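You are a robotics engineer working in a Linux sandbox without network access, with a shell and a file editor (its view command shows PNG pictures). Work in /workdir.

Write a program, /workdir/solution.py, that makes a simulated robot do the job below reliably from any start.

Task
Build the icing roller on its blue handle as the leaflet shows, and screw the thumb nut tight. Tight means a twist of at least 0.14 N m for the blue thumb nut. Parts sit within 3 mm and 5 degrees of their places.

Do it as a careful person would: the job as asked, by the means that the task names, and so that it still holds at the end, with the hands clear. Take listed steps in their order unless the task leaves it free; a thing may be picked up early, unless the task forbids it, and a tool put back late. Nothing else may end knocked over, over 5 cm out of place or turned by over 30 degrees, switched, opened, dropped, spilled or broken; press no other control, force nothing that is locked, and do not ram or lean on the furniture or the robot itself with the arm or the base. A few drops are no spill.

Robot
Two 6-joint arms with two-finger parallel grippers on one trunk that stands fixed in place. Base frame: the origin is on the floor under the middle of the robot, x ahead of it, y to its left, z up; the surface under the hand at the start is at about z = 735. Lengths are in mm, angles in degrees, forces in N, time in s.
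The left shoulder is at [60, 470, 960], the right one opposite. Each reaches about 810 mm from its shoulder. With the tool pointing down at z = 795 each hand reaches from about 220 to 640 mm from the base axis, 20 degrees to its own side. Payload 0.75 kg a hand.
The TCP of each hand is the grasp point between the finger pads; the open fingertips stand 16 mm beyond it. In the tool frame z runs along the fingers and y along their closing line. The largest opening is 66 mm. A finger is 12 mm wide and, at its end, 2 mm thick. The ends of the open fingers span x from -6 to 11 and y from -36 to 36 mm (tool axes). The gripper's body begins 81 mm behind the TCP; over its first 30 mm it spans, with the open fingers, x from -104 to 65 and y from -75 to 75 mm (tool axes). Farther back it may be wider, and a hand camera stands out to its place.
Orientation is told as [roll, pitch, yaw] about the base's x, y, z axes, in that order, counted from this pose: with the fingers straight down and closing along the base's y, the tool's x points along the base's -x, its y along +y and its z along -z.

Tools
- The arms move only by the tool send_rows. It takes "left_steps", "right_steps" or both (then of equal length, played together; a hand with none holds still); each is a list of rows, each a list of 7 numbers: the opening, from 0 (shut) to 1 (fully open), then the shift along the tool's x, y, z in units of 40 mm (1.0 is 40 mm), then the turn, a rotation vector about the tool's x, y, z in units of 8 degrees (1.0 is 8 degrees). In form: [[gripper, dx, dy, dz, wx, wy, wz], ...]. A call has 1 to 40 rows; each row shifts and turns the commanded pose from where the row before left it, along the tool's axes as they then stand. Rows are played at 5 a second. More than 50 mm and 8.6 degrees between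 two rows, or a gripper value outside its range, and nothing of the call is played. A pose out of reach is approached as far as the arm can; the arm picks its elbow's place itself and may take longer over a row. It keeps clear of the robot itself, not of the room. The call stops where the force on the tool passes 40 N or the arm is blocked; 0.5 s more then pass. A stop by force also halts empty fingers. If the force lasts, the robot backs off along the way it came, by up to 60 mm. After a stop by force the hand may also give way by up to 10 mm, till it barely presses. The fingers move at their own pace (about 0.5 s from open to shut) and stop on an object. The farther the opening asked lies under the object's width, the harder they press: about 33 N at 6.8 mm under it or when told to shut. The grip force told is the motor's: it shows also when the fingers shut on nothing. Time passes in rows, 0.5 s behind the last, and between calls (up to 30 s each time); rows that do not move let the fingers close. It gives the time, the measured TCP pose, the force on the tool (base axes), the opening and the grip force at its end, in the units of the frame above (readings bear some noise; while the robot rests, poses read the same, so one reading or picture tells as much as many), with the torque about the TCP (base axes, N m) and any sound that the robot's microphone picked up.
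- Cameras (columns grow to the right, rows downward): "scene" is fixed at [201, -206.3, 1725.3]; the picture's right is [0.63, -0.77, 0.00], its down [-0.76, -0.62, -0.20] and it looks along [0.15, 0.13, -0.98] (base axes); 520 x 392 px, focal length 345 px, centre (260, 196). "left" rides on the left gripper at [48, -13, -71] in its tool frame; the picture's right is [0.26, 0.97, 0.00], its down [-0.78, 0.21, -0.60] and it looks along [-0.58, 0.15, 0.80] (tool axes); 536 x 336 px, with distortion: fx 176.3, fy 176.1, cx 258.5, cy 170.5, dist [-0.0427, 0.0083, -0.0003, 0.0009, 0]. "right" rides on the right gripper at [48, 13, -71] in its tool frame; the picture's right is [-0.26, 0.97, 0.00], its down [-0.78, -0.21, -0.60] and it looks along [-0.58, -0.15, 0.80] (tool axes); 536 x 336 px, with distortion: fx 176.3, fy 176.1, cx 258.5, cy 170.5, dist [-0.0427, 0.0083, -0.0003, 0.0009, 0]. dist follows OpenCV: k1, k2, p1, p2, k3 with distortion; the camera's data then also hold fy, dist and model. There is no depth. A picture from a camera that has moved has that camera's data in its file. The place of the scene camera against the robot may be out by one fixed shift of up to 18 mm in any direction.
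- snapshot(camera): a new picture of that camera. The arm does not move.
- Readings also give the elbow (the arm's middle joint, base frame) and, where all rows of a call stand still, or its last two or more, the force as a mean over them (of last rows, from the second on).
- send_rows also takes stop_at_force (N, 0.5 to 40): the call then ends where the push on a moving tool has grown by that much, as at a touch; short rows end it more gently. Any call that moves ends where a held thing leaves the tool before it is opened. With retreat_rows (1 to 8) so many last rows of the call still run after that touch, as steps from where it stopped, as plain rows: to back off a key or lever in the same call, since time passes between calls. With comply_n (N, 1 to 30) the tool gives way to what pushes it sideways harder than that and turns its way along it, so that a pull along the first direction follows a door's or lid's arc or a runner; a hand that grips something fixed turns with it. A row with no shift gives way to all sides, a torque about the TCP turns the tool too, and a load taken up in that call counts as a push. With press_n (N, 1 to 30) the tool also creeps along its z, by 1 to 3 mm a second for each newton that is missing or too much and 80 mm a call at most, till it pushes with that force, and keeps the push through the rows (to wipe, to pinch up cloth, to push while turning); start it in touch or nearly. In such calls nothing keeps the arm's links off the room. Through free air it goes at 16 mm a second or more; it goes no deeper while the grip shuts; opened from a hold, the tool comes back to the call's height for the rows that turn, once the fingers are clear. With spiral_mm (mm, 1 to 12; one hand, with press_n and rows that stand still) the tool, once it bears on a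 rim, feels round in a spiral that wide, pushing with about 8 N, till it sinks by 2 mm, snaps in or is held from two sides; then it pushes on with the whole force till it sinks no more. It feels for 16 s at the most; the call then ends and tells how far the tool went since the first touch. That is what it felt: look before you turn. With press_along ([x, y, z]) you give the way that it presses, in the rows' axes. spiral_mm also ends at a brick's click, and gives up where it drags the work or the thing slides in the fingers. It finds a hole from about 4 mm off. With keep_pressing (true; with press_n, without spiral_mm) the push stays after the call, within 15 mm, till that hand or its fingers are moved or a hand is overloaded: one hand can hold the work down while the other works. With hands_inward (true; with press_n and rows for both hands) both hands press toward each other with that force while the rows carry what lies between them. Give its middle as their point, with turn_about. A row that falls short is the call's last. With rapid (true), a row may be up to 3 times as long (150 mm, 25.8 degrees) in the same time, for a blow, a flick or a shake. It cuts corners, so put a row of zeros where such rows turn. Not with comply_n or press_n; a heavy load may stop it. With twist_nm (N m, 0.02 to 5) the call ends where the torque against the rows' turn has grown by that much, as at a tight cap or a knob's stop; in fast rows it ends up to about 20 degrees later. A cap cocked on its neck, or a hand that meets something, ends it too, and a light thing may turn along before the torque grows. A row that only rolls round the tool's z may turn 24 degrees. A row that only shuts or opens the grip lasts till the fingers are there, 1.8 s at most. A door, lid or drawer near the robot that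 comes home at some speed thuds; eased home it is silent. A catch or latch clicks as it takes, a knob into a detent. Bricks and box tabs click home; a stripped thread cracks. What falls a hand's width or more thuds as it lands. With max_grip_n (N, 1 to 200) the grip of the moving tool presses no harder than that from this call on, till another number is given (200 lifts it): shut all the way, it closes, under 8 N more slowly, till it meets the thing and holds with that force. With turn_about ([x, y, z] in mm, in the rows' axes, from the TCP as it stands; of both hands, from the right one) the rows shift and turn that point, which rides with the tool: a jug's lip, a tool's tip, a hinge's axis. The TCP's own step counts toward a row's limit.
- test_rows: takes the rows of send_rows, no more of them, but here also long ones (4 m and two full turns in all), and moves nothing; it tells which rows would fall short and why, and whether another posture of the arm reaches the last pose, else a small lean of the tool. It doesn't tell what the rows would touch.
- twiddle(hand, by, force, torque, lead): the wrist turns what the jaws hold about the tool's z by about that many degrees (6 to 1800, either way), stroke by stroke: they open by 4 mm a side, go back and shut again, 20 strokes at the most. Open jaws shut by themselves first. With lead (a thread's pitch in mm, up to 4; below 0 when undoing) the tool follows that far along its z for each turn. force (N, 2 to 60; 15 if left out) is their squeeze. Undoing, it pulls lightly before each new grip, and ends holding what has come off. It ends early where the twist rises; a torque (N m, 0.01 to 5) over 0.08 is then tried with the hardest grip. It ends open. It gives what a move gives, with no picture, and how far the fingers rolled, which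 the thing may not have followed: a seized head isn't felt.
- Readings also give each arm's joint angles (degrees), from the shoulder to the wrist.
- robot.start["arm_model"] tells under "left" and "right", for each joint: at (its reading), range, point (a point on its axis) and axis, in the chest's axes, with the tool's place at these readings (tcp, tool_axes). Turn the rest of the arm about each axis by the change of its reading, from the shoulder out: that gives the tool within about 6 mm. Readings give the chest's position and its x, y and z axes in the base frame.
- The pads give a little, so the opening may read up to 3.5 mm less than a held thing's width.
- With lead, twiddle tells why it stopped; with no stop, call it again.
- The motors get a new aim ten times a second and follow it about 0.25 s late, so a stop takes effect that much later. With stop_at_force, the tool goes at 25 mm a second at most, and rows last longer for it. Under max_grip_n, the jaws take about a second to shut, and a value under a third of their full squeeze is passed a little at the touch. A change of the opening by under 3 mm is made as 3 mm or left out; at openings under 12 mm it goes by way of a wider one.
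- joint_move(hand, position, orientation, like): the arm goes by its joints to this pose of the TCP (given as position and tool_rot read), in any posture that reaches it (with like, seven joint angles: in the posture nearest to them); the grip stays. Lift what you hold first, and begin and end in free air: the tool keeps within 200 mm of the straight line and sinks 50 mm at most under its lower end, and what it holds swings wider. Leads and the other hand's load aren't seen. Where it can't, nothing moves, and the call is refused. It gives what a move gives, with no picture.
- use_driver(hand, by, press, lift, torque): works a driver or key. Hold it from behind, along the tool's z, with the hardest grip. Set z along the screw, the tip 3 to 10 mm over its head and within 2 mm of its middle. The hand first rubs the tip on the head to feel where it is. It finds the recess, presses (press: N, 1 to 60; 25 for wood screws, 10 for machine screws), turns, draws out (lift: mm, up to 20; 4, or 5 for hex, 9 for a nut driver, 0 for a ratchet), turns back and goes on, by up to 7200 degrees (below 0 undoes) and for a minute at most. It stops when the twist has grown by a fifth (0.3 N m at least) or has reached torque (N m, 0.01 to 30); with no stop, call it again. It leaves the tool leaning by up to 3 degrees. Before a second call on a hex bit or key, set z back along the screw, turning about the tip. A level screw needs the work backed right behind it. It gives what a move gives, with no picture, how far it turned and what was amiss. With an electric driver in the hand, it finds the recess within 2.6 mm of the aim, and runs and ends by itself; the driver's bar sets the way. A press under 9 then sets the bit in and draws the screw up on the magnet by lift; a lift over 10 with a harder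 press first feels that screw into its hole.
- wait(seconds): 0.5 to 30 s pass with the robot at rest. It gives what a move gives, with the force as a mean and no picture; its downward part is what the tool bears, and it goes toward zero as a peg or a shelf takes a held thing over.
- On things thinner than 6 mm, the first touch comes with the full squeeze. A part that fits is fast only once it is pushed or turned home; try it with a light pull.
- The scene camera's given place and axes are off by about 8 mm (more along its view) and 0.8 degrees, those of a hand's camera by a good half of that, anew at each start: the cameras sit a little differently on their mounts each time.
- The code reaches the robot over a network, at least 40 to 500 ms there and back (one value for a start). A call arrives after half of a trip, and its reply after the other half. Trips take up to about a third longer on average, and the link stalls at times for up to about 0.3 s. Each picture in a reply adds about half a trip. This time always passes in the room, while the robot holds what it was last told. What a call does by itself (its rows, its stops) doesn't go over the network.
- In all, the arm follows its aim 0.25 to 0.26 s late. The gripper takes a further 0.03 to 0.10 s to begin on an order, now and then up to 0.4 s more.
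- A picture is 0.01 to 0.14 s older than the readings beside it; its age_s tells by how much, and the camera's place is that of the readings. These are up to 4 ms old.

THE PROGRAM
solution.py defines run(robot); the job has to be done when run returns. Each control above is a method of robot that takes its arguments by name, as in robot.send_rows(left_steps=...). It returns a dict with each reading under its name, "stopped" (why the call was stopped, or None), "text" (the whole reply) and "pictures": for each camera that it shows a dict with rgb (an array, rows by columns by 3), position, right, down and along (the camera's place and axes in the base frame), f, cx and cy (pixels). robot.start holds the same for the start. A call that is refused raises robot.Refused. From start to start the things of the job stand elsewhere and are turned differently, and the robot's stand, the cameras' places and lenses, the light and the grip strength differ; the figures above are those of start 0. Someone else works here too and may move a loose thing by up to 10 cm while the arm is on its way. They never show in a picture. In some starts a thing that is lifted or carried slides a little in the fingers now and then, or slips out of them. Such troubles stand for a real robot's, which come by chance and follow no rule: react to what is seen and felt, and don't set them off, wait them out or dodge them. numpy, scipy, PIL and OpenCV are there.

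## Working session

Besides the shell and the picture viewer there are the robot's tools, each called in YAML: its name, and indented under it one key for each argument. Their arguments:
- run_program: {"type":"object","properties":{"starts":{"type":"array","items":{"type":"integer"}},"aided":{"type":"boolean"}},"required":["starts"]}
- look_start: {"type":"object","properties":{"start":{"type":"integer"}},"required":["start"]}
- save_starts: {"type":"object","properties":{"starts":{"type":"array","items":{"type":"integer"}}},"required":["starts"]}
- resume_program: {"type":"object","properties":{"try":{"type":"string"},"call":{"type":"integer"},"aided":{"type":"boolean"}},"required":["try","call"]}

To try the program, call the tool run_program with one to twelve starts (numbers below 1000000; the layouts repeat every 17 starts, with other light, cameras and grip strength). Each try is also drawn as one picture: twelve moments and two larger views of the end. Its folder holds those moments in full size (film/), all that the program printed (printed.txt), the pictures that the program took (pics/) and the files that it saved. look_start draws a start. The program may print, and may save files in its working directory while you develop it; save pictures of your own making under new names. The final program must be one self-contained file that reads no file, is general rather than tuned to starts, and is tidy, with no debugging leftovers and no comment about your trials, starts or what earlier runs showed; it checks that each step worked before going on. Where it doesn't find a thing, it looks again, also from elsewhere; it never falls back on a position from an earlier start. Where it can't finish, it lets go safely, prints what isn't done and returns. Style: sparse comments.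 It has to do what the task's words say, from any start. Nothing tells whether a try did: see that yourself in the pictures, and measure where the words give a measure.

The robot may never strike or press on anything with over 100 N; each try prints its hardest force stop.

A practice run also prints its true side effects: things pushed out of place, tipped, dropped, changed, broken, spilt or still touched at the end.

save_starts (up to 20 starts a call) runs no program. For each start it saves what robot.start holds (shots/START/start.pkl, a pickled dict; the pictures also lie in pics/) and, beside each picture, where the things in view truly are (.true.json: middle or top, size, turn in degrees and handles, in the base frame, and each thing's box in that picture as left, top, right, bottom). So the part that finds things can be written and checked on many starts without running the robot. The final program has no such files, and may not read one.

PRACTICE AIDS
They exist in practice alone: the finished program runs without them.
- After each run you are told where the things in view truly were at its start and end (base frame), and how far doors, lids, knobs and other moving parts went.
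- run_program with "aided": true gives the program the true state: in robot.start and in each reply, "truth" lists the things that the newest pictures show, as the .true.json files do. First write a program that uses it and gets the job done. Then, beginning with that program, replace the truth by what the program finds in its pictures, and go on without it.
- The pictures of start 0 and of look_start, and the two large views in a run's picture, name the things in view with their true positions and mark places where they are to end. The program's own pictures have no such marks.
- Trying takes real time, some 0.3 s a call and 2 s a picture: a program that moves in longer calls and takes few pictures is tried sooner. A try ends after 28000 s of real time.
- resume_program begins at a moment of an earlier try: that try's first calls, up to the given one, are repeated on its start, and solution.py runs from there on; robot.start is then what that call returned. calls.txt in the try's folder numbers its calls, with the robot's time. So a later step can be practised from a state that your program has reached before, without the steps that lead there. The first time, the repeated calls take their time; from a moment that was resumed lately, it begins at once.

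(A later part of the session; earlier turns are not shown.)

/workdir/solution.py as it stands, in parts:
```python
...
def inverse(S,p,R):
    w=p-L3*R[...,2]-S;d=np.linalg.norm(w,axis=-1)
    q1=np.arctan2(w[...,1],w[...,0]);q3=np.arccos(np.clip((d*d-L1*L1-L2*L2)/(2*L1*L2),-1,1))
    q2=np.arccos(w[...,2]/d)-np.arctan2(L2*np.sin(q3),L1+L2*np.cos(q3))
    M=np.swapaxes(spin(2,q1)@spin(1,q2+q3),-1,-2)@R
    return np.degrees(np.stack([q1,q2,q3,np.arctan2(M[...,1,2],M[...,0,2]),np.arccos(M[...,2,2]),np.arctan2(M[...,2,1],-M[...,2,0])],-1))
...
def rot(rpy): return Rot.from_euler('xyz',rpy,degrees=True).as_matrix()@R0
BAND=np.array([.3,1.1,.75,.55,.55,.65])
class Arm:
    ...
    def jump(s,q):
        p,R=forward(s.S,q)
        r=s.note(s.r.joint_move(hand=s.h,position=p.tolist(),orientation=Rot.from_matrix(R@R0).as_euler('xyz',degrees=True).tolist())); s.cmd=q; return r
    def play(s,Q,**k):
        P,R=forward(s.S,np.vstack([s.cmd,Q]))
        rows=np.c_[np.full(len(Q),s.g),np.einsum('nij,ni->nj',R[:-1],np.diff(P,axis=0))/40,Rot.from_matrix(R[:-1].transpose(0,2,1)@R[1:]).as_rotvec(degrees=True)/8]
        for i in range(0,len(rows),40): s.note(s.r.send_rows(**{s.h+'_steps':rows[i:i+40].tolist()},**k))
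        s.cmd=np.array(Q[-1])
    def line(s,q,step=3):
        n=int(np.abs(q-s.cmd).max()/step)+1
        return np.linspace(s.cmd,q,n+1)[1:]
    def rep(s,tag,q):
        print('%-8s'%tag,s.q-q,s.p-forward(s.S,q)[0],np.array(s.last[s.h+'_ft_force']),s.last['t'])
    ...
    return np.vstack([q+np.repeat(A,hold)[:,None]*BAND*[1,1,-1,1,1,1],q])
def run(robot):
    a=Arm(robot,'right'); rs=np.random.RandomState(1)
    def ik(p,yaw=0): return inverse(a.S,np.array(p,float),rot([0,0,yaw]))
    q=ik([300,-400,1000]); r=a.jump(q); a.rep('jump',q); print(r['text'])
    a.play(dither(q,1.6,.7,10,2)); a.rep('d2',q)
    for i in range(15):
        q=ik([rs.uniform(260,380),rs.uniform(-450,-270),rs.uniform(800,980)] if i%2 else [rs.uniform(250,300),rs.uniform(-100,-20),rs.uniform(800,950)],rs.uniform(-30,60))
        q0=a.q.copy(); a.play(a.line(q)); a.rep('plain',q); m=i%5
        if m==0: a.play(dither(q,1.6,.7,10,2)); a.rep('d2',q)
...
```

run_program:
  starts: [0]
  aided: true

```text
start 0: the program ran to its end; ended at 305 s after 85 calls; force stops 2, the hardest at 47 N; side effects: none; picture: runs/007_start0/film.png
truly, at the start (base frame, mm): white guide ring middle [562.0, -77.0, 743.0], turned -29.0 degrees; pink pearl ring middle [332.0, -242.0, 743.0], turned -49.0 degrees; black spacer middle [340.0, -383.0, 743.0], turned 58.0 degrees; teal zigzag ring middle [439.0, -303.0, 743.0], turned 49.0 degrees; black spacer middle [570.0, 122.0, 743.0], turned -139.0 degrees; purple wave ring middle [376.0, 8.0, 743.0], turned -108.0 degrees; white guide ring middle [468.0, 41.0, 743.0], turned 110.0 degrees; blue thumb nut middle [347.0, -127.0, 743.0], turned -16.0 degrees; nozzle cover middle [370.0, 207.0, 751.0], turned -90.0 degrees;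 roller handle middle [440.0, -150.0, 842.0], turned -90.0 degrees; nozzle cover middle [435.0, 207.0, 751.0], turned -90.0 degrees; orange ribbed ring middle [520.0, -270.0, 743.0], turned -90.0 degrees; nozzle cover middle [500.0, 207.0, 751.0], turned -90.0 degrees; teal screw ring middle [350.0, 273.0, 743.0], turned -90.0 degrees; yellow screw ring middle [420.0, 273.0, 743.0], turned -90.0 degrees; piping nozzle middle [370.0, 340.0, 752.0], turned -90.0 degrees
truly, at the end (base frame, mm): white guide ring middle [562.0, -77.0, 743.0], turned -29.0 degrees; pink pearl ring middle [332.0, -242.0, 743.0], turned -49.0 degrees; black spacer middle [340.0, -383.0, 743.0], turned 58.0 degrees; teal zigzag ring middle [439.0, -303.0, 743.0], turned 49.0 degrees; black spacer middle [570.0, 122.0, 743.0], turned -139.0 degrees; purple wave ring middle [376.0, 8.0, 743.0], turned -108.0 degrees; white guide ring middle [468.0, 41.0, 743.0], turned 110.0 degrees; blue thumb nut middle [347.0, -127.0, 743.0], turned -16.0 degrees; nozzle cover middle [370.0, 207.0, 751.0], turned -90.0 degrees; nozzle cover middle [435.0, 207.0, 751.0], turned -90.0 degrees; roller handle middle [440.0, -150.0, 842.0], turned -90.0 degrees; nozzle cover middle [500.0, 207.0, 751.0], turned -90.0 degrees; teal screw ring middle [350.0, 273.0, 743.0], turned -90.0 degrees; yellow screw ring middle [420.0, 273.0, 743.0], turned -90.0 degrees; orange ribbed ring middle [520.0, -270.0, 743.0], turned -90.0 degrees; piping nozzle middle [370.0, 340.0, 752.0], turned -90.0 degrees
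8.4]
left_tool_rot: [0.7, 0.3, -0.1]
left_ft_force: [0.2, 0.5, -0.7]
left_mean force: [-0.08, 0.14, -0.08]
left_wrist_torque: [0.01, -0.03, 0.01]
left_opening: 66.0
left_grasp_force: 0.0
left_joint angles: [54.3, 28.2, 0.0, 61.4, -0.2, 91.1, 54.2]
left_elbow: [172.8, 312.0, 1196.1]
right_position: [297.4, -578.0, 818.5]
right_tool_rot: [-0.5, 4.9, -6.0]
right_ft_force: [2.7, 1.4, 7.1]
right_mean force: [2.45, 2.37, 7.46]
right_wrist_torque: [-0.2, 0.43, 0.03]
right_opening: 0.0
right_grasp_force: 0.1
right_joint angles: [-23.0, 5.8, 0.0, 135.7, -2.8, 43.1, -14.9]
right_elbow: [143.2, -505.0, 1252.0]
right joints allow a turn about the tool's z of: [190.0, -160.0]
chest position: [0.1, 0.2, 959.9]
chest axes: [[1.0, 0.0, 0.0], [0.0, 1.0, -0.0001], [0.0, 0.0001, 1.0]]
stops so far: 2, the hardest at 47 N
still    [-23.01   3.   -18.72  -2.8   20.3  -14.9 ] [  47.  -107.9   38.1] [2.7 1.3 7.2] 282.8
up40     [-23.05  -1.18 -20.45  -2.56  28.48 -15.42] [  41.1 -105.9   65.1] [ -2.3   1.7 -11.5] 283.8
d2       [-22.91  -2.25 -21.1   -2.24  29.22 -15.34] [  45.5 -106.2   72.3] [ 5.   0.8 -2.3] 288.9
jump     [-0.28 -0.14 -0.42 -0.25  0.45  0.15] [ 2.3 -1.3  1.3] [ 4.7 -2.   6.8] 290.5
d2       [-0.1   0.74  0.17 -0.27 -0.32 -0.15] [-2.7 -0.7 -2.8] [ 0.7 -1.5 -1.7] 295.5
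!! t: 298.3
left_position: [347.5, 71.2, 998.4]
left_tool_rot: [0.7, 0.3, -0.1]
left_ft_force: [-0.3, -0.1, 0.7]
left_wrist_torque: [-0.01, -0.01, 0.03]
left_opening: 66.0
left_grasp_force: 0.0
left_joint angles: [54.3, 28.2, 0.0, 61.4, -0.2, 91.1, 54.2]
left_elbow: [172.8, 312.0, 1196.1]
right_position: [249.9, -470.3, 750.4]
right_tool_rot: [-0.1, 0.0, 0.2]
right_ft_force: [0.9, -0.1, 4.6]
right_wrist_torque: [0.05, 0.34, -0.14]
right_opening: 0.0
right_grasp_force: 0.4
right_joint angles: [0.0, 11.7, 0.0, 154.6, -0.5, 13.7, 0.2]
right_elbow: [179.0, -470.1, 1241.9]
right joints allow a turn about the tool's z of: [60.0, -60.0]
chest position: [-0.0, 0.3, 959.9]
chest axes: [[1.0, 0.0, 0.0001], [0.0, 1.0, -0.0002], [-0.0001, 0.0002, 1.0]]
stops so far: 2, the hardest at 47 N
stopped in row 10 (right hand): the force on the tool changed by as much as was asked; the commanded pose now lies on the row's line, as far along as the tool got
stop     [ 0.01  8.83  0.17 -0.42 -9.    0.23] [ -0.1  -0.3 -29.6] [ 0.9 -0.1  4.6] 298.3
up40     [-0.48 -1.8   0.17 -0.5   2.23 -0.33] [-3.6 -2.3  5.6] [-0.4  1.6 -9.9] 299.4
d2       [ 0.08 -2.87 -0.   -0.69  3.07  0.4 ] [-1.9 -0.8  9.5] [-2.2 -1.  -5.1] 304.4
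```

```bash
cd /workdir; grep -v -E '^(left_|right_|chest|right joints|stops so)' runs/007_start0/printed.txt | cut -c1-200
```

```text
jump     [ 0.17  1.29 -0.15 -0.04  0.12  0.28] [ 0.9  0.9 -4.9] [10.9  4.   4.5] 1.6
t: 1.6
d2       [-0.12  0.63  0.5  -0.07 -0.28 -0.5 ] [-0.7 -1.  -5.3] [ 3.1 -0.2 -1.7] 6.7
plain    [-0.39  0.01  0.99 -0.04  0.3  -0.66] [-0.35 -8.13 -4.32] [ -7.2 -15.1   3.7] 11.3
d2       [-0.05  1.27  0.81 -0.17 -0.5  -0.05] [ -2.35  -6.83 -13.92] [ 1.1  1.  -2.9] 16.4
 wait    [-0.02  1.26  0.78 -0.17 -0.46 -0.02] [ -2.55  -6.63 -13.72] [ 1.2  0.9 -1.4] 20.2
plain    [ 0.4   2.04 -0.71  0.08  0.28  0.54] [-0.51  1.68 -5.53] [12.3  3.5 -4.5] 25.1
d1       [ 0.12  0.58  0.34 -0.32 -0.28  0.77] [-2.81 -0.72 -3.33] [ 2.8 -0.4  0.1] 28.9
 wait    [ 0.16  0.55  0.4  -0.32 -0.31  0.81] [-3.11 -0.62 -3.43] [ 0.9 -1.3  0.2] 32.8
plain    [-0.32  0.54  0.35 -0.05  0.19 -0.23] [ 0.76 -4.51 -5.98] [ -7.6 -16.7  -0.5] 37.7
d1big    [-0.16  1.48  0.82 -0.19 -0.08  0.08] [ -1.64  -7.31 -15.58] [-4.2 -8.3 -4.8] 41.6
 wait    [-0.19  1.45  0.6  -0.06 -0.02 -0.01] [ -1.24  -6.21 -14.38] [-1.4 -3.4 -2.5] 45.5
plain    [ 0.35  1.83 -0.14 -0.17  0.35  0.43] [-4.93 -2.16 -8.63] [10.4  9.5 -6.6] 49.5
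d2b      [-0.06  0.93  0.46  0.11 -0.19 -0.22] [-4.23 -3.46 -6.03] [-3.2  0.  -3.2] 53.8
 wait    [-0.17  0.92  0.35  0.28 -0.08 -0.25] [-3.73 -3.26 -5.63] [-2.4 -0.3 -3.4] 57.6
plain    [-0.23  0.26  0.76  0.01 -0.3  -0.31] [-0.37 -4.8  -5.46] [ -7.2 -17.6   1.9] 63.2
inv      [-0.07  0.29  0.18  0.22 -0.01 -0.27] [-0.87 -1.6  -3.16] [-1.6 -3.5  4.3] 65.0
inv      [ 0.05  0.38  0.1  -0.12 -0.1  -0.06] [-0.57 -1.1  -3.56] [-2.9 -4.   3.1] 66.7
inv      [-0.2   0.37  0.13  0.19  0.06  0.13] [ 0.03 -2.2  -3.56] [-2.6 -5.   2.1] 68.3
 wait    [-0.16  0.45  0.07  0.16  0.13  0.07] [-0.17 -2.2  -3.96] [-3.  -6.6  3.1] 72.2
plain    [ 0.23  2.11 -0.22  0.06  0.21  0.2 ] [ -3.59  -0.49 -12.12] [12.1  9.4 -3.3] 78.0
d2       [-0.09  1.22 -0.03 -0.11  0.11 -0.32] [-1.59 -2.09 -7.42] [ 4.1  2.6 -1.2] 83.1
 wait    [-0.08  1.14  0.07 -0.11 -0.01 -0.31] [-1.69 -2.09 -7.32] [ 2.7  2.2 -1.3] 86.9
plain    [-0.14  0.37  0.61 -0.03  0.12 -0.01] [-1.22 -5.07 -5.96] [ -5.2 -10.8   3. ] 94.0
d1       [ 0.01  1.52  0.2  -0.06  0.08 -0.15] [ -2.52  -4.97 -14.06] [-3.6 -5.1 -2. ] 97.8
 wait    [-0.02  1.55  0.03 -0.06  0.22 -0.17] [ -2.12  -4.67 -13.56] [-1.1 -3.4 -2. ] 101.7
plain    [ 0.13  2.03 -0.62 -0.12  0.39  0.41] [-1.68 -0.87 -8.  ] [ 8.5  8.4 -5.4] 106.5
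d1big    [-0.06  0.81  0.22 -0.22  0.1  -0.09] [-2.68 -3.17 -4.7 ] [ 2.9  1.4 -3.4] 110.4
 wait    [-0.03  0.79  0.22 -0.22  0.12 -0.06] [-2.78 -3.07 -4.6 ] [ 2.5  1.3 -2.8] 114.2
plain    [-0.41  0.41  0.72  0.14 -0.14 -0.67] [ 0.71 -4.65 -6.98] [ -8.9 -15.8  -2.7] 118.7
d2b      [-0.21  1.78  0.59 -0.07 -0.37 -0.21] [ -0.19  -4.35 -17.68] [ 2.2  4.2 -1.9] 122.9
 wait    [-0.22  1.74  0.57 -0.02 -0.38 -0.22] [ -0.19  -4.05 -17.18] [ 2.1  3.2 -2. ] 126.8
plain    [ 0.07  2.29 -0.77 -0.06  0.69  0.33] [ -2.78  -1.33 -10.59] [10.8  8.2 -6.2] 132.3
inv      [-0.32  1.16  0.08  0.1  -0.02 -0.18] [-2.38 -3.33 -6.89] [-2.7 -3.5 -3.7] 133.9
inv      [-0.04  0.94 -0.22  0.15  0.19 -0.04] [-1.48 -0.73 -4.69] [6.1 4.7 0. ] 135.6
inv      [-0.03  0.89  0.12 -0.02 -0.01 -0.  ] [-2.78 -1.93 -5.49] [-6.  -2.5 -1.2] 137.2
 wait    [-0.04  0.9   0.05 -0.02  0.06 -0.01] [-2.48 -1.83 -5.29] [-0.9 -0.8  0.4] 141.1
!! t: 143.3
stopped in row 7 (right hand): the force on the tool passed its limit at 47 N (the readings are from after the stop); the commanded pose is now the measured one
plain    [-20.19 -13.2   30.53  -0.04 -15.11 -12.84] [  48.36 -182.55  -29.67] [-5.5 -2.3  6.9] 143.3
d2       [-20.67 -13.17  31.03  -0.01 -15.65 -14.93] [  49.06 -186.05  -31.77] [-3.9 -4.   1.1] 148.4
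 wait    [-20.66 -13.23  31.1   -0.01 -15.67 -14.92] [  48.76 -186.15  -31.67] [-5.6 -3.8 -0.2] 152.2
plain    [-42.18   5.18   1.09  -0.52  -4.92 -36.13] [  21.91 -173.22  -27.15] [13.1 -3.5 -0.7] 156.8
d1       [-42.72   4.46   1.33  -0.65  -4.35 -36.43] [  18.21 -174.92  -25.15] [ 0.2 -1.4 -3.4] 160.7
 wait    [-42.67   4.48   1.24  -0.65  -4.29 -36.38] [  18.51 -174.82  -24.85] [ 0.9 -2.3 -1.8] 164.5
plain    [-23.7  -10.21  26.25   0.11 -14.42 -17.89] [  47.81 -182.7   -25.21] [-8.8 -7.8  5.4] 168.8
d1big    [-23.21  -9.72  26.32  -0.33 -15.22 -17.25] [  47.21 -180.8   -28.21] [ 0.1  0.3 -1.8] 172.6
 wait    [-23.15  -9.71  26.3   -0.33 -15.21 -17.2 ] [  47.11 -180.5   -28.21] [ 0.3 -1.9 -0.2] 176.5
plain    [-39.92  10.    -4.23  -0.67  -4.39 -33.48] [  17.2  -173.6   -26.88] [12.3 -4.7 -6.2] 180.5
d2b      [-40.45   9.17  -3.73  -0.5   -4.48 -33.92] [  14.8  -174.7   -24.98] [ 4.3  1.  -1.2] 184.8
 wait    [-40.41   9.13  -3.65  -0.63  -4.5  -33.89] [  14.4  -174.7   -25.08] [ 2.7  1.8 -1.1] 188.6
plain    [-23.12 -13.98  27.45  -0.02 -11.84 -17.03] [  44.99 -182.54  -26.6 ] [-9.9 -7.7  2.4] 192.6
inv      [-22.47 -12.9   27.    -0.39 -12.   -16.06] [  44.69 -179.34  -31.1 ] [-2.1 -0.1 -4.2] 194.3
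inv      [-22.87 -12.85  26.91   0.15 -11.74 -16.89] [  44.89 -180.24  -31.  ] [-0.7 -0.4 -2.5] 196.0
inv      [-22.52 -12.9   26.88  -0.39 -11.88 -16.11] [  45.19 -179.34  -30.6 ] [-1.7  1.  -2.3] 197.6
 wait    [-22.58 -12.9   26.78  -0.39 -11.78 -16.18] [  45.69 -179.44  -30.2 ] [ 1.2  2.4 -3. ] 201.5
step     [-39.26   7.77  -4.17  -5.54  -4.3  -29.72] [  19.89 -177.86  -19.53] [ 2.  -2.1  5.6] 206.9
 creep   [-39.22   7.79  -4.1   -5.56  -4.29 -29.67] [  19.39 -177.56  -19.83] [ 2.2 -1.3  4.3] 208.2
 creep   [-39.2    7.83  -4.02  -5.59  -4.32 -29.63] [  18.89 -177.36  -20.33] [ 0.  -1.2  3.8] 210.0
 creep   [-39.26   7.9   -3.93  -5.51  -4.35 -29.73] [  18.29 -177.16  -20.93] [-0.4 -0.4  3.5] 212.9
 creep   [-39.18   7.94  -3.86  -5.57  -4.27 -29.71] [  17.59 -176.66  -21.33] [-2.2  0.3  3.3] 217.7
 creep   [-39.14   8.05  -3.81  -5.62  -4.23 -29.63] [  16.99 -176.36  -21.93] [-1.4 -0.1  2.2] 226.6
--- touch
!! t: 228.2
stopped in row 4 (right hand): the force on the tool passed its limit at 40 N (the readings are from after the stop); the commanded pose is now the measured one
d2       [-22.93   2.4  -19.75  -2.73  23.03 -15.24] [  44.4 -106.9   49.5] [ 0.5  1.1 -3. ] 233.3
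z770     [-23.18  -0.16 -18.8   -2.82  24.36 -14.97] [  43.5 -107.4   49.2] [-1.8  2.2 -2.2] 239.8
z760     [-23.17  -1.53 -18.21  -3.34  25.28 -14.7 ] [  41.7 -107.6   49.5] [-1.8  0.  -4. ] 246.2
z755     [-23.3   -2.21 -17.84  -3.31  25.61 -14.9 ] [  40.7 -107.5   49.4] [-1.1  0.4 -4.9] 252.2
z750     [-23.24  -2.87 -17.72  -3.52  26.24 -14.44] [  40.7 -107.6   50.1] [-2.2 -0.3 -1.2] 258.3
z745     [-23.35  -3.4  -17.41  -3.38  26.59 -14.71] [  39.8 -107.2   49.6] [ 1.   0.  -4.9] 264.4
z740     [-23.39  -3.97 -17.22  -3.54  26.86 -14.3 ] [  40.1 -107.7   49.7] [ 4.  -1.7 -3.7] 270.6
d2       [-22.99   1.22 -19.49  -2.67  23.98 -15.07] [  44.4 -106.8   49.6] [ 0.3  1.9 -4.6] 277.4
press    [-23.     2.98 -18.82  -2.8   20.42 -14.9 ] [  47.4 -108.    38.5] [2.7 1.4 7.1] 281.3
t: 281.3
still    [-23.01   3.   -18.72  -2.8   20.3  -14.9 ] [  47.  -107.9   38.1] [2.7 1.3 7.2] 282.8
up40     [-23.05  -1.18 -20.45  -2.56  28.48 -15.42] [  41.1 -105.9   65.1] [ -2.3   1.7 -11.5] 283.8
d2       [-22.91  -2.25 -21.1   -2.24  29.22 -15.34] [  45.5 -106.2   72.3] [ 5.   0.8 -2.3] 288.9
jump     [-0.28 -0.14 -0.42 -0.25  0.45  0.15] [ 2.3 -1.3  1.3] [ 4.7 -2.   6.8] 290.5
d2       [-0.1   0.74  0.17 -0.27 -0.32 -0.15] [-2.7 -0.7 -2.8] [ 0.7 -1.5 -1.7] 295.5
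!! t: 298.3
stopped in row 10 (right hand): the force on the tool changed by as much as was asked; the commanded pose now lies on the row's line, as far along as the tool got
stop     [ 0.01  8.83  0.17 -0.42 -9.    0.23] [ -0.1  -0.3 -29.6] [ 0.9 -0.1  4.6] 298.3
up40     [-0.48 -1.8   0.17 -0.5   2.23 -0.33] [-3.6 -2.3  5.6] [-0.4  1.6 -9.9] 299.4
d2       [ 0.08 -2.87 -0.   -0.69  3.07  0.4 ] [-1.9 -0.8  9.5] [-2.2 -1.  -5.1] 304.4
```

```bash
cd /workdir; python - <<'E'
s=open('solution.py').read()
s=s[:s.index('def run(robot)')]
open('dev/exp0.py','w').write(s)
E
cat dev/exp0.py - > solution.py <<'E'
def run(robot):
    a=Arm(robot,'right'); L=[]
    def ik(p,yaw=0): return inverse(a.S,np.array(p,float),rot([0,0,yaw]))
    a.jump(ik([300,-400,1000]))
    for P in([450,-470,950],[250,-30,950],[250,-30,800]):
        q=ik(P,30); a.play(a.line(q)); print('---',P,q)
        sg=np.array([1,1,-1,1,1,1])
        for k in [-3,-2.5,-2,-1.5,-1,-.5,0,.25,.5,.75,1,1.25,1.5,1.5,1.5,1.25,1,.5,0,-.25,-.5,-.75,-1,-1.25,-1.5,-1.5,-1.5]:
            c=q+k*BAND*sg; a.play([c]); L.append((P,k,c,a.q.copy(),a.last)); print('%5.2f'%k,(a.q-q)*sg,a.q-c,np.array(a.last['right_ft_force']),a.last['t'])
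        a.play(a.line(ik([P[0]*0+250,P[1],950],30)))
    a.play(a.line(ik([250,-470,950])));a.g=0
    print('--- touch')
    for z in(800,790,780,775,770,765,760,755,750,745,740,735,730):
        q=ik([400,-470,z]); a.play(a.line(q)); a.rep('z%d'%z,q); print('        ',a.p)
    pickle.dump(L,open('log.pkl','wb'))
E
```

```text
(no output)
```

run_program:
  starts: [0,3]
  aided: true

```text
start 0: the program ran to its end; ended at 130 s after 102 calls; force stops 2, the hardest at 41 N; side effects: none; picture: runs/008_start0/film.png
truly, at the start (base frame, mm): white guide ring middle [562.0, -77.0, 743.0], turned -29.0 degrees; pink pearl ring middle [332.0, -242.0, 743.0], turned -49.0 degrees; black spacer middle [340.0, -383.0, 743.0], turned 58.0 degrees; teal zigzag ring middle [439.0, -303.0, 743.0], turned 49.0 degrees; black spacer middle [570.0, 122.0, 743.0], turned -139.0 degrees; purple wave ring middle [376.0, 8.0, 743.0], turned -108.0 degrees; white guide ring middle [468.0, 41.0, 743.0], turned 110.0 degrees; blue thumb nut middle [347.0, -127.0, 743.0], turned -16.0 degrees; nozzle cover middle [370.0, 207.0, 751.0], turned -90.0 degrees; roller handle middle [440.0, -150.0, 842.0], turned -90.0 degrees; nozzle cover middle [435.0, 207.0, 751.0], turned -90.0 degrees; orange ribbed ring middle [520.0, -270.0, 743.0], turned -90.0 degrees; nozzle cover middle [500.0, 207.0, 751.0], turned -90.0 degrees; teal screw ring middle [350.0, 273.0, 743.0], turned -90.0 degrees; yellow screw ring middle [420.0, 273.0, 743.0], turned -90.0 degrees; piping nozzle middle [370.0, 340.0, 752.0], turned -90.0 degrees
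truly, at the end (base frame, mm): white guide ring middle [562.0, -77.0, 743.0], turned -29.0 degrees; pink pearl ring middle [332.0, -242.0, 743.0], turned -49.0 degrees; black spacer middle [340.0, -383.0, 743.0], turned 58.0 degrees; teal zigzag ring middle [439.0, -303.0, 743.0], turned 49.0 degrees; black spacer middle [570.0, 122.0, 743.0], turned -139.0 degrees; purple wave ring middle [376.0, 8.0, 743.0], turned -108.0 degrees; white guide ring middle [468.0, 41.0, 743.0], turned 110.0 degrees; blue thumb nut middle [347.0, -127.0, 743.0], turned -16.0 degrees; nozzle cover middle [370.0, 207.0, 751.0], turned -90.0 degrees; nozzle cover middle [435.0, 207.0, 751.0], turned -90.0 degrees; orange ribbed ring middle [520.0, -270.0, 743.0], turned -90.0 degrees; nozzle cover middle [500.0, 207.0, 751.0], turned -90.0 degrees; teal screw ring middle [350.0, 273.0, 743.0], turned -90.0 degrees; roller handle middle [440.0, -150.0, 842.0], turned -90.0 degrees; yellow screw ring middle [420.0, 273.0, 743.0], turned -90.0 degrees; piping nozzle middle [370.0, 340.0, 752.0], turned -90.0 degrees
 1.44] [-56.9 -47.    5.9] [-11.8   1.6   4.5] 116.8
         [ 343.1 -517.   805.9]
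z790     [-9.87 -7.52 10.93  1.04 -3.43  1.18] [-54.1 -47.6   7.1] [-5.8  1.6  4.8] 117.8
         [ 345.9 -517.6  797.1]
z780     [-9.87 -7.27 10.79  1.09 -3.84  1.12] [-52.2 -48.    7.7] [-1.5  1.2  5.7] 118.9
         [ 347.8 -518.   787.7]
z775     [-9.85 -7.02 10.8   1.12 -4.1   1.1 ] [-52.  -47.9   7.1] [-2.5  1.8  6. ] 120.0
         [ 348.  -517.9  782.1]
z770     [-9.83 -6.83 10.63  1.15 -4.12  1.08] [-51.1 -48.    7.3] [-2.7  1.4  6.1] 121.0
         [ 348.9 -518.   777.3]
z765     [-9.83 -6.69 10.68  1.18 -4.51  1.05] [-50.5 -48.1   7.2] [ 1.  -0.3  5.4] 122.1
         [ 349.5 -518.1  772.2]
z760     [-9.82 -6.66 10.66  1.21 -4.41  1.02] [-50.6 -48.    7.8] [-0.3 -0.2  6.4] 123.2
         [ 349.4 -518.   767.8]
z755     [-9.84 -6.55 10.72  1.25 -4.59  1.05] [-50.8 -48.1   7.8] [-0.3  0.3  7. ] 124.2
         [ 349.2 -518.1  762.8]
z750     [-9.83 -6.53 10.76  1.29 -4.75  1.02] [-50.5 -48.1   8.3] [ 0.2 -0.4  5.7] 125.3
         [ 349.5 -518.1  758.3]
z745     [-9.83 -6.25 10.72  1.34 -4.79  0.97] [-50.9 -48.    7.7] [-0.5  1.   6.6] 126.4
         [ 349.1 -518.   752.7]
z740     [-9.8  -6.68 10.9   1.36 -4.73  0.97] [-50.8 -47.9  10.2] [-6.3 -0.5 22.1] 127.4
         [ 349.2 -517.9  750.2]
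!! t: 128.8
left_position: [358.3, 82.5, 997.7]
left_tool_rot: [1.9, -0.2, 1.7]
left_ft_force: [0.5, -0.2, -0.7]
left_wrist_torque: [0.0, -0.03, 0.0]
left_opening: 66.0
left_grasp_force: 0.2
left_joint angles: [52.9, 28.2, 0.0, 61.5, -1.2, 91.8, 54.5]
left_elbow: [177.2, 314.9, 1196.0]
right_position: [349.4, -519.0, 750.6]
right_tool_rot: [0.6, -0.6, -11.8]
right_ft_force: [-5.3, -1.0, 0.3]
right_wrist_torque: [-0.08, -0.04, 0.16]
right_opening: 0.0
right_grasp_force: 0.0
right_joint angles: [-10.0, 20.5, 0.0, 133.7, 1.3, 25.3, 0.6]
right_elbow: [217.7, -498.2, 1220.0]
right joints allow a turn about the tool's z of: [170.0, -170.0]
chest position: [0.1, 0.1, 959.9]
chest axes: [[1.0, 0.0001, 0.0], [-0.0001, 1.0, 0.0], [0.0, 0.0, 1.0]]
stops so far: 2, the hardest at 41 N
stopped in row 1 (right hand): the force on the tool passed its limit at 41 N (the readings are from after the stop); the commanded pose is now the measured one
z735     [-10.01  -7.64  10.97   1.36  -3.95   0.56] [-50.6 -49.   15.6] [-5.3 -1.   0.3] 128.8
         [ 349.4 -519.   750.6]
z730     [-9.99 -8.46 11.03  1.36 -3.28  0.58] [-50.1 -49.   20.4] [-4.3  0.  18.3] 129.9
         [ 349.9 -519.   750.4]

start 3: the program ran to its end; ended at 129 s after 102 calls; force stops 1, the hardest at 40 N; side effects: none; picture: runs/008_start3/film.png
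truly, at the start (base frame, mm): white guide ring middle [403.0, -339.0, 743.0], turned -22.0 degrees; pink pearl ring middle [594.0, -63.0, 743.0], turned -46.0 degrees; black spacer middle [530.0, -56.0, 743.0], turned 47.0 degrees; teal zigzag ring middle [552.0, -203.0, 743.0], turned 120.0 degrees; black spacer middle [260.0, 53.0, 743.0], turned 18.0 degrees; purple wave ring middle [446.0, 16.0, 743.0], turned -78.0 degrees; white guide ring middle [297.0, -79.0, 743.0], turned -134.0 degrees; blue thumb nut middle [384.0, -38.0, 743.0], turned 29.0 degrees; roller handle middle [440.0, -150.0, 842.0], turned -90.0 degrees; nozzle cover middle [370.0, 207.0, 751.0], turned -90.0 degrees; nozzle cover middle [435.0, 207.0, 751.0], turned -90.0 degrees; nozzle cover middle [500.0, 207.0, 751.0], turned -90.0 degrees; teal screw ring middle [350.0, 273.0, 743.0], turned -90.0 degrees; yellow screw ring middle [420.0, 273.0, 743.0], turned -90.0 degrees; orange ribbed ring middle [520.0, -270.0, 743.0], turned -90.0 degrees; pink screw ring middle [490.0, 273.0, 743.0], turned -90.0 degrees
truly, at the end (base frame, mm): white guide ring middle [403.0, -339.0, 743.0], turned -22.0 degrees; pink pearl ring middle [594.0, -63.0, 743.0], turned -46.0 degrees; black spacer middle [530.0, -56.0, 743.0], turned 47.0 degrees; teal zigzag ring middle [552.0, -203.0, 743.0], turned 120.0 degrees; black spacer middle [260.0, 53.0, 743.0], turned 18.0 degrees; purple wave ring middle [446.0, 16.0, 743.0], turned -78.0 degrees; white guide ring middle [297.0, -79.0, 743.0], turned -134.0 degrees; blue thumb nut middle [384.0, -38.0, 743.0], turned 29.0 degrees; roller handle middle [440.0, -150.0, 842.0], turned -90.0 degrees; nozzle cover middle [370.0, 207.0, 751.0],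 turned -90.0 degrees; nozzle cover middle [435.0, 207.0, 751.0], turned -90.0 degrees; orange ribbed ring middle [520.0, -270.0, 743.0], turned -90.0 degrees; nozzle cover middle [500.0, 207.0, 751.0], turned -90.0 degrees; teal screw ring middle [350.0, 273.0, 743.0], turned -90.0 degrees; yellow screw ring middle [420.0, 273.0, 743.0], turned -90.0 degrees; pink screw ring middle [490.0, 273.0, 743.0], turned -90.0 degrees
] 96.4
-0.50 [-11.6   -4.2   -5.95  -0.92  -0.93   0.81] [-11.45  -3.65   5.58  -0.64  -0.65   1.14] [ 5.6  8.5 -5.5] 97.5
-0.75 [-11.71  -4.33  -6.47  -1.02  -1.26   0.47] [-11.49  -3.5    5.91  -0.61  -0.85   0.96] [10.9 16.2 -5.4] 98.5
-1.00 [-11.94  -4.39  -6.51  -1.03  -1.25   0.14] [-11.64  -3.29   5.76  -0.48  -0.7    0.79] [ 9.8 14.5 -5.9] 99.7
-1.25 [-11.92  -4.61  -6.76  -1.32  -1.6    0.25] [-11.54  -3.24   5.83  -0.64  -0.91   1.06] [ 6.4  8.9 -7.8] 100.7
-1.50 [-11.92  -5.23  -7.03  -1.42  -1.69  -0.11] [-11.47  -3.58   5.9   -0.59  -0.87   0.87] [ 8.4 13.  -5.7] 101.9
-1.50 [-11.91  -5.26  -7.04  -1.59  -1.69   0.01] [-11.46  -3.61   5.91  -0.76  -0.87   0.98] [ 6.4  8.4 -6.3] 102.9
-1.50 [-11.95  -5.33  -7.11  -1.49  -1.76  -0.09] [-11.5   -3.68   5.99  -0.66  -0.94   0.88] [ 6.6  8.7 -5.9] 104.0
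--- touch
z800     [-15.56  -5.05   2.78   1.38   1.94  -4.98] [-25.2 -84.3  19.7] [-13.2   2.9   3.9] 116.0
         [ 374.8 -554.3  819.7]
z790     [-15.57  -4.96   2.54   1.48   1.69  -5.  ] [-22.3 -85.1  20.4] [-4.4  1.1  4.6] 117.0
         [ 377.7 -555.1  810.4]
z780     [-15.5   -4.96   2.37   1.4    1.55  -4.8 ] [-20.  -85.6  21.3] [-0.4  0.3  5.9] 118.1
         [ 380.  -555.6  801.3]
z775     [-15.6   -4.8    2.38   1.55   1.79  -5.02] [-21.1 -85.6  20.5] [-3.7  0.1  5.8] 119.1
         [ 378.9 -555.6  795.5]
z770     [-15.54  -4.7    2.22   1.55   2.05  -4.97] [-20.7 -85.4  20.6] [-3.6  0.7  4.8] 120.2
         [ 379.3 -555.4  790.6]
z765     [-15.53  -4.58   2.24   1.46   1.6   -4.92] [-19.5 -86.   20. ] [ 0.8 -0.9  6. ] 121.2
         [ 380.5 -556.   785. ]
z760     [-15.51  -4.69   2.27   1.48   1.68  -4.92] [-19.3 -85.9  20.7] [ 1.4 -1.5  6. ] 122.3
         [ 380.7 -555.9  780.7]
z755     [-15.49  -4.58   2.25   1.52   1.59  -4.84] [-18.9 -85.9  20.3] [ 1.1 -0.7  5.5] 123.3
         [ 381.1 -555.9  775.3]
z750     [-15.49  -4.65   2.34   1.55   1.57  -4.89] [-19.  -85.9  20.6] [ 0.6 -1.3  5.9] 124.4
         [ 381.  -555.9  770.6]
z745     [-15.35  -4.62   2.36   1.57   1.62  -4.88] [-18.9 -85.1  20.5] [-0.4 -0.2  6.3] 125.5
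         [ 381.1 -555.1  765.5]
z740     [-15.36  -4.69   2.53   1.63   1.42  -4.85] [-19.  -85.1  20.6] [ 0.1 -0.2  6.4] 126.5
         [ 381.  -555.1  760.6]
z735     [-15.17  -4.64   2.61   1.65   1.4   -4.8 ] [-19.1 -84.   20.3] [-0.6 -1.2  5.9] 127.6
         [ 380.9 -554.   755.3]
z730     [-15.15  -4.87   2.68   1.67   1.65  -4.79] [-19.4 -83.8  21.6] [-3.6  0.9 13.3] 128.6
         [ 380.6 -553.8  751.6]
```

View /workdir/runs/007_start0/film.png

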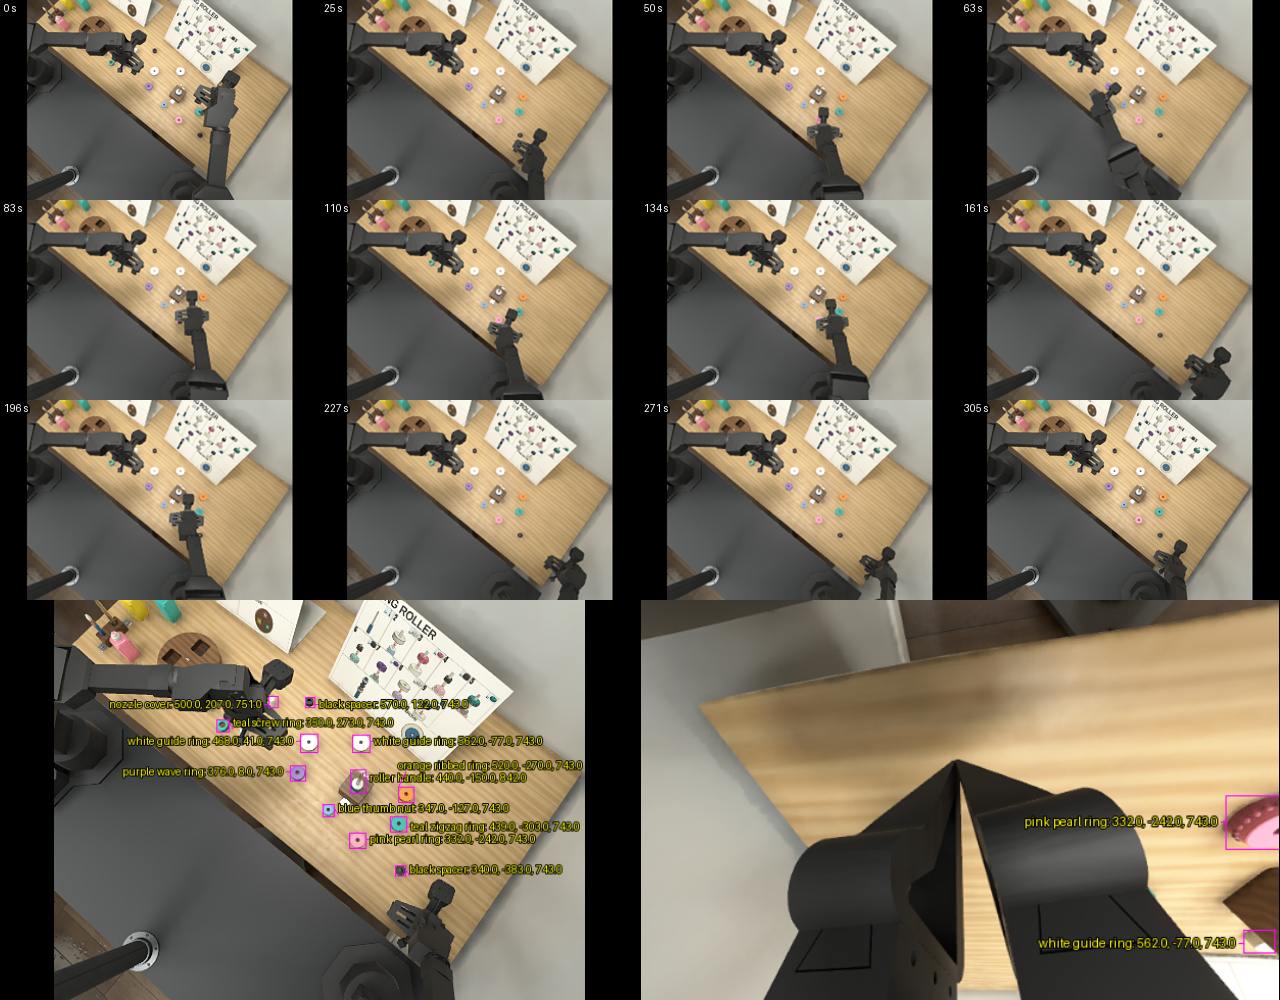

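```bash
cd /workdir; grep -v -E '^(left_|right_|chest|right joints|stops so)' runs/008_start0/printed.txt | cut -c1-170 | head -62; grep -E -A1 'stopped|right_position' runs/008_start3/printed.txt | head
```

```text
--- [450, -470, 950] [  0.    20.31  88.58   0.    71.12 -30.  ]
-3.00 [-0.52 -0.97 -1.76 -1.38 -1.36 -1.55] [ 0.38  2.33 -0.49  0.27  0.29  0.4 ] [17.9  0.7  1.5] 6.8
-2.50 [-0.68 -1.1  -1.96 -1.32 -1.52 -1.73] [ 0.07  1.65  0.09  0.05 -0.14 -0.1 ] [13.3 -0.4  1.7] 7.8
-2.00 [-0.63 -1.1  -1.93 -1.25 -1.21 -1.4 ] [-0.03  1.1   0.43 -0.15 -0.11 -0.1 ] [-3.2 -0.1 -3.6] 8.9
-1.50 [-0.46 -1.14 -1.91 -1.11 -1.16 -0.78] [-0.01  0.51  0.78 -0.29 -0.34  0.19] [-10.8  -1.2  -4. ] 10.0
-1.00 [-0.39 -0.72 -1.27 -0.66 -0.69 -0.78] [-0.09  0.38  0.52 -0.11 -0.14 -0.13] [-14.8  -0.9  -3.7] 11.0
-0.50 [-0.28 -0.29 -1.09 -0.4  -0.55 -0.35] [-0.13  0.26  0.71 -0.12 -0.28 -0.02] [-16.1  -0.9  -5. ] 12.1
 0.00 [-0.08  0.25 -0.73 -0.19 -0.28 -0.22] [-0.08  0.25  0.73 -0.19 -0.28 -0.22] [-14.9  -1.2  -4.2] 13.1
 0.25 [-0.09  0.51 -0.56 -0.02 -0.04  0.01] [-0.17  0.24  0.75 -0.16 -0.18 -0.15] [-15.3   0.   -4.4] 14.2
 0.50 [ 0.05  0.61 -0.57 -0.07 -0.06  0.27] [-0.1   0.06  0.94 -0.34 -0.33 -0.05] [-16.2  -0.9  -3.6] 15.2
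 0.75 [ 0.01  0.98 -0.01  0.19  0.5   0.15] [-0.22  0.16  0.57 -0.22  0.08 -0.33] [-16.2  -0.9  -3.1] 16.3
 1.00 [0.18 1.27 0.01 0.29 0.49 0.7 ] [-0.12  0.17  0.74 -0.26 -0.06  0.05] [-16.2  -1.4  -3.7] 17.4
 1.25 [0.26 1.48 0.08 0.34 0.5  0.77] [-0.11  0.1   0.85 -0.35 -0.19 -0.04] [-15.8  -1.3  -3.6] 18.4
 1.50 [0.36 1.62 0.16 0.38 0.57 0.85] [-0.09 -0.03  0.97 -0.45 -0.26 -0.12] [-13.4  -0.3  -0.8] 19.4
 1.50 [0.35 1.61 0.17 0.43 0.5  0.82] [-0.1  -0.04  0.96 -0.39 -0.33 -0.15] [-11.8  -0.8  -0.7] 20.5
 1.50 [0.41 1.6  0.2  0.34 0.49 0.91] [-0.04 -0.05  0.93 -0.48 -0.34 -0.06] [-10.5   0.6  -0.8] 21.6
 1.25 [0.44 1.68 0.33 0.34 0.54 0.94] [ 0.06  0.31  0.6  -0.35 -0.15  0.13] [-12.9   0.   -1.4] 22.6
 1.00 [0.44 1.71 0.39 0.34 0.57 0.94] [ 0.14  0.61  0.36 -0.21  0.02  0.29] [-10.4   0.2  -2.6] 23.7
 0.50 [0.36 1.67 0.36 0.37 0.5  0.35] [0.21 1.12 0.02 0.1  0.22 0.03] [4.5 1.1 1.5] 24.8
 0.00 [ 0.31  1.74  0.35 -0.1   0.4   0.36] [ 0.31  1.74 -0.35 -0.1   0.4   0.36] [11.9  0.4  2.2] 25.9
-0.25 [-0.01  1.64  0.24 -0.01  0.21  0.  ] [ 0.06  1.92 -0.43  0.13  0.35  0.16] [14.8 -0.1  1.6] 26.9
-0.50 [-0.04  1.67 -0.07 -0.06 -0.04 -0.01] [ 0.11  2.22 -0.3   0.21  0.23  0.31] [17.5  0.9  1.8] 28.0
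-0.75 [-0.04  1.62 -0.14 -0.22 -0.03 -0.36] [ 0.18  2.44 -0.42  0.19  0.39  0.13] [17.9  0.5  0.5] 29.1
-1.00 [-0.13  1.11 -0.54 -0.37 -0.46 -0.4 ] [ 0.17  2.21 -0.21  0.18  0.09  0.25] [17.2  1.1  0.9] 30.1
-1.25 [-0.25  0.88 -0.61 -0.36 -0.53 -0.43] [ 0.12  2.26 -0.32  0.33  0.16  0.38] [17.9  0.4 -0.4] 31.2
-1.50 [-0.27  0.53 -0.94 -0.82 -0.76 -0.69] [ 0.18  2.18 -0.19  0.01  0.06  0.29] [17.6  0.1  1.3] 32.2
-1.50 [-0.27  0.5  -1.   -0.82 -0.79 -0.69] [ 0.18  2.15 -0.13  0.01  0.03  0.29] [15.9  0.1  1. ] 33.3
-1.50 [-0.28  0.47 -1.05 -0.82 -0.81 -0.7 ] [ 0.17  2.12 -0.08  0.01  0.02  0.27] [16.6 -0.2  0.8] 34.4
!! t: 43.6
stopped in row 23 (right hand): the force on the tool passed its limit at 40 N (the readings are from after the stop) (hand on the other arm); the commanded pose is now t
--- [250, -30, 950] [66.64 37.04 63.4   0.   79.56 36.64]
-3.00 [-6.34 -2.9  -3.48 -2.33 -1.37  4.74] [-5.44  0.4   1.23 -0.68  0.28  6.69] [10.4 18.9  3.2] 44.7
-2.50 [-6.36 -2.92 -3.5  -2.26 -1.29  4.6 ] [-5.61 -0.17  1.62 -0.89  0.08  6.23] [ 0.7  3.5 -3.4] 45.8
-2.00 [-6.35 -2.96 -3.54 -1.98 -1.27  4.96] [-5.75 -0.76  2.04 -0.88 -0.17  6.26] [-4.4 -9.1 -5.5] 46.8
-1.50 [-6.34 -2.98 -3.46 -1.56 -0.98  5.27] [-5.89 -1.33  2.33 -0.73 -0.16  6.25] [ -7.2 -13.   -6.7] 47.9
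-1.00 [-6.15 -2.94 -2.94 -1.47 -0.72  5.43] [-5.85 -1.84  2.19 -0.92 -0.17  6.08] [ -9.5 -17.3  -4.9] 49.0
-0.50 [-6.12 -2.67 -2.97 -0.84 -0.76  5.74] [-5.97 -2.12  2.6  -0.57 -0.49  6.07] [ -7.8 -16.7  -4.8] 50.1
 0.00 [-6.01 -1.99 -2.42 -0.57 -0.6   6.  ] [-6.01 -1.99  2.42 -0.57 -0.6   6.  ] [-10.2 -17.3  -5.4] 51.3
 0.25 [-5.97 -1.84 -2.36 -0.36 -0.47  6.2 ] [-6.05 -2.12  2.55 -0.5  -0.6   6.03] [ -8.4 -16.   -3.6] 52.3
 0.50 [-5.95 -1.58 -2.25 -0.3  -0.4   6.2 ] [-6.1  -2.13  2.63 -0.57 -0.68  5.88] [-10.1 -17.9  -5. ] 53.3
 0.75 [-5.89 -1.22 -2.06 -0.17 -0.27  6.24] [-6.11 -2.05  2.62 -0.58 -0.69  5.76] [ -9.2 -17.9  -4.7] 54.4
 1.00 [-5.82 -0.99 -1.77  0.05  0.01  6.67] [-6.12 -2.09  2.52 -0.5  -0.54  6.02] [ -8.9 -17.2  -3.9] 55.4
 1.25 [-5.75 -0.62 -1.43  0.12  0.19  6.73] [-6.12 -2.    2.36 -0.57 -0.5   5.91] [ -8.  -18.8  -5.9] 56.5
 1.50 [-5.69 -0.37 -1.25  0.33  0.33  6.74] [-6.14 -2.02  2.37 -0.5  -0.49  5.77] [-10.9 -18.5  -4.8] 57.5
 1.50 [-5.68 -0.25 -1.03  0.33  0.43  6.75] [-6.13 -1.9   2.15 -0.5  -0.4   5.78] [ -8.5 -16.5  -4.2] 58.6
 1.50 [-5.66 -0.2  -0.93  0.33  0.48  6.77] [-6.11 -1.85  2.05 -0.5  -0.35  5.8 ] [ -8.4 -16.2  -3.5] 59.7
 1.25 [-5.66 -0.2  -0.92  0.33  0.49  6.77] [-6.04 -1.57  1.85 -0.36 -0.19  5.96] [ -7.8 -13.1  -4. ] 60.7
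 1.00 [-5.65 -0.17 -0.85  0.33  0.53  6.78] [-5.95 -1.27  1.6  -0.22 -0.02  6.13] [-2.3 -4.7 -0.1] 61.8
 0.50 [-5.67 -0.15 -0.82 -0.11  0.53  6.74] [-5.82 -0.7   1.2  -0.38  0.26  6.42] [ 1.5  1.5 -0.1] 62.8
 0.00 [-5.68 -0.12 -0.95 -0.26  0.37  6.36] [-5.68 -0.12  0.95 -0.26  0.37  6.36] [ 7.8 15.9  3.5] 63.9
-0.25 [-5.85 -0.14 -1.25 -0.34  0.29  6.2 ] [-5.78  0.14  1.06 -0.21  0.43  6.36] [ 7.6 13.9  1.2] 65.0
-0.50 [-5.85 -0.2  -1.49 -0.63  0.11  6.27] [-5.7   0.35  1.11 -0.35  0.38  6.59] [10.1 19.3  3.1] 66.0
-0.75 [-5.91 -0.28 -1.59 -0.85 -0.01  5.85] [-5.69  0.55  1.03 -0.44  0.4   6.34] [ 7.1 14.5 -1.3] 67.2
-1.00 [-6.06 -0.79 -2.04 -0.91 -0.45  5.72] [-5.76  0.31  1.29 -0.36  0.1   6.37] [10.  20.1  1. ] 68.2
-1.25 [-6.03 -0.97 -2.16 -1.11 -0.6   5.79] [-5.66  0.41  1.22 -0.42  0.08  6.6 ] [ 8.8 16.3 -1.3] 69.2
-1.50 [-6.09 -1.17 -2.15 -1.33 -0.49  5.37] [-5.64  0.48  1.03 -0.5   0.34  6.34] [ 8.2 15.8 -1.9] 70.3
-1.50 [-6.12 -1.2  -2.18 -1.33 -0.49  5.35] [-5.67  0.45  1.05 -0.5   0.34  6.32] [ 7.2 13.5 -1.2] 71.4
-1.50 [-6.1  -1.19 -2.14 -1.4  -0.38  5.38] [-5.65  0.46  1.01 -0.58  0.44  6.35] [ 7.4 14.2 -1.3] 72.4
--- [250, -30, 800] [66.64 48.22 74.92  0.   56.86 36.64]
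-3.00 [-6.58 -2.72 -3.6  -2.45 -1.37  5.12] [-5.68  0.58  1.35 -0.8   0.28  7.07] [ 8.7 17.4 -4.7] 77.0
-2.50 [-6.69 -2.91 -3.81 -2.26 -1.53  4.9 ] [-5.94 -0.16  1.94 -0.89 -0.16  6.53] [ 1.6  3.9 -4.3] 78.0
-2.00 [-6.69 -2.98 -3.92 -1.92 -1.54  4.91] [-6.09 -0.78  2.42 -0.82 -0.44  6.21] [-3.1 -5.9 -3.4] 79.1
right_position: [323.8, -93.4, 957.6]
right_tool_rot: [-1.2, 0.1, 17.2]
--
stopped in row 23 (right hand): the force on the tool passed its limit at 40 N (the readings are from after the stop) (hand on the other arm); the commanded pose is now the measured one
--- [250, -30, 950] [66.64 37.04 63.4   0.   79.56 36.64]
```

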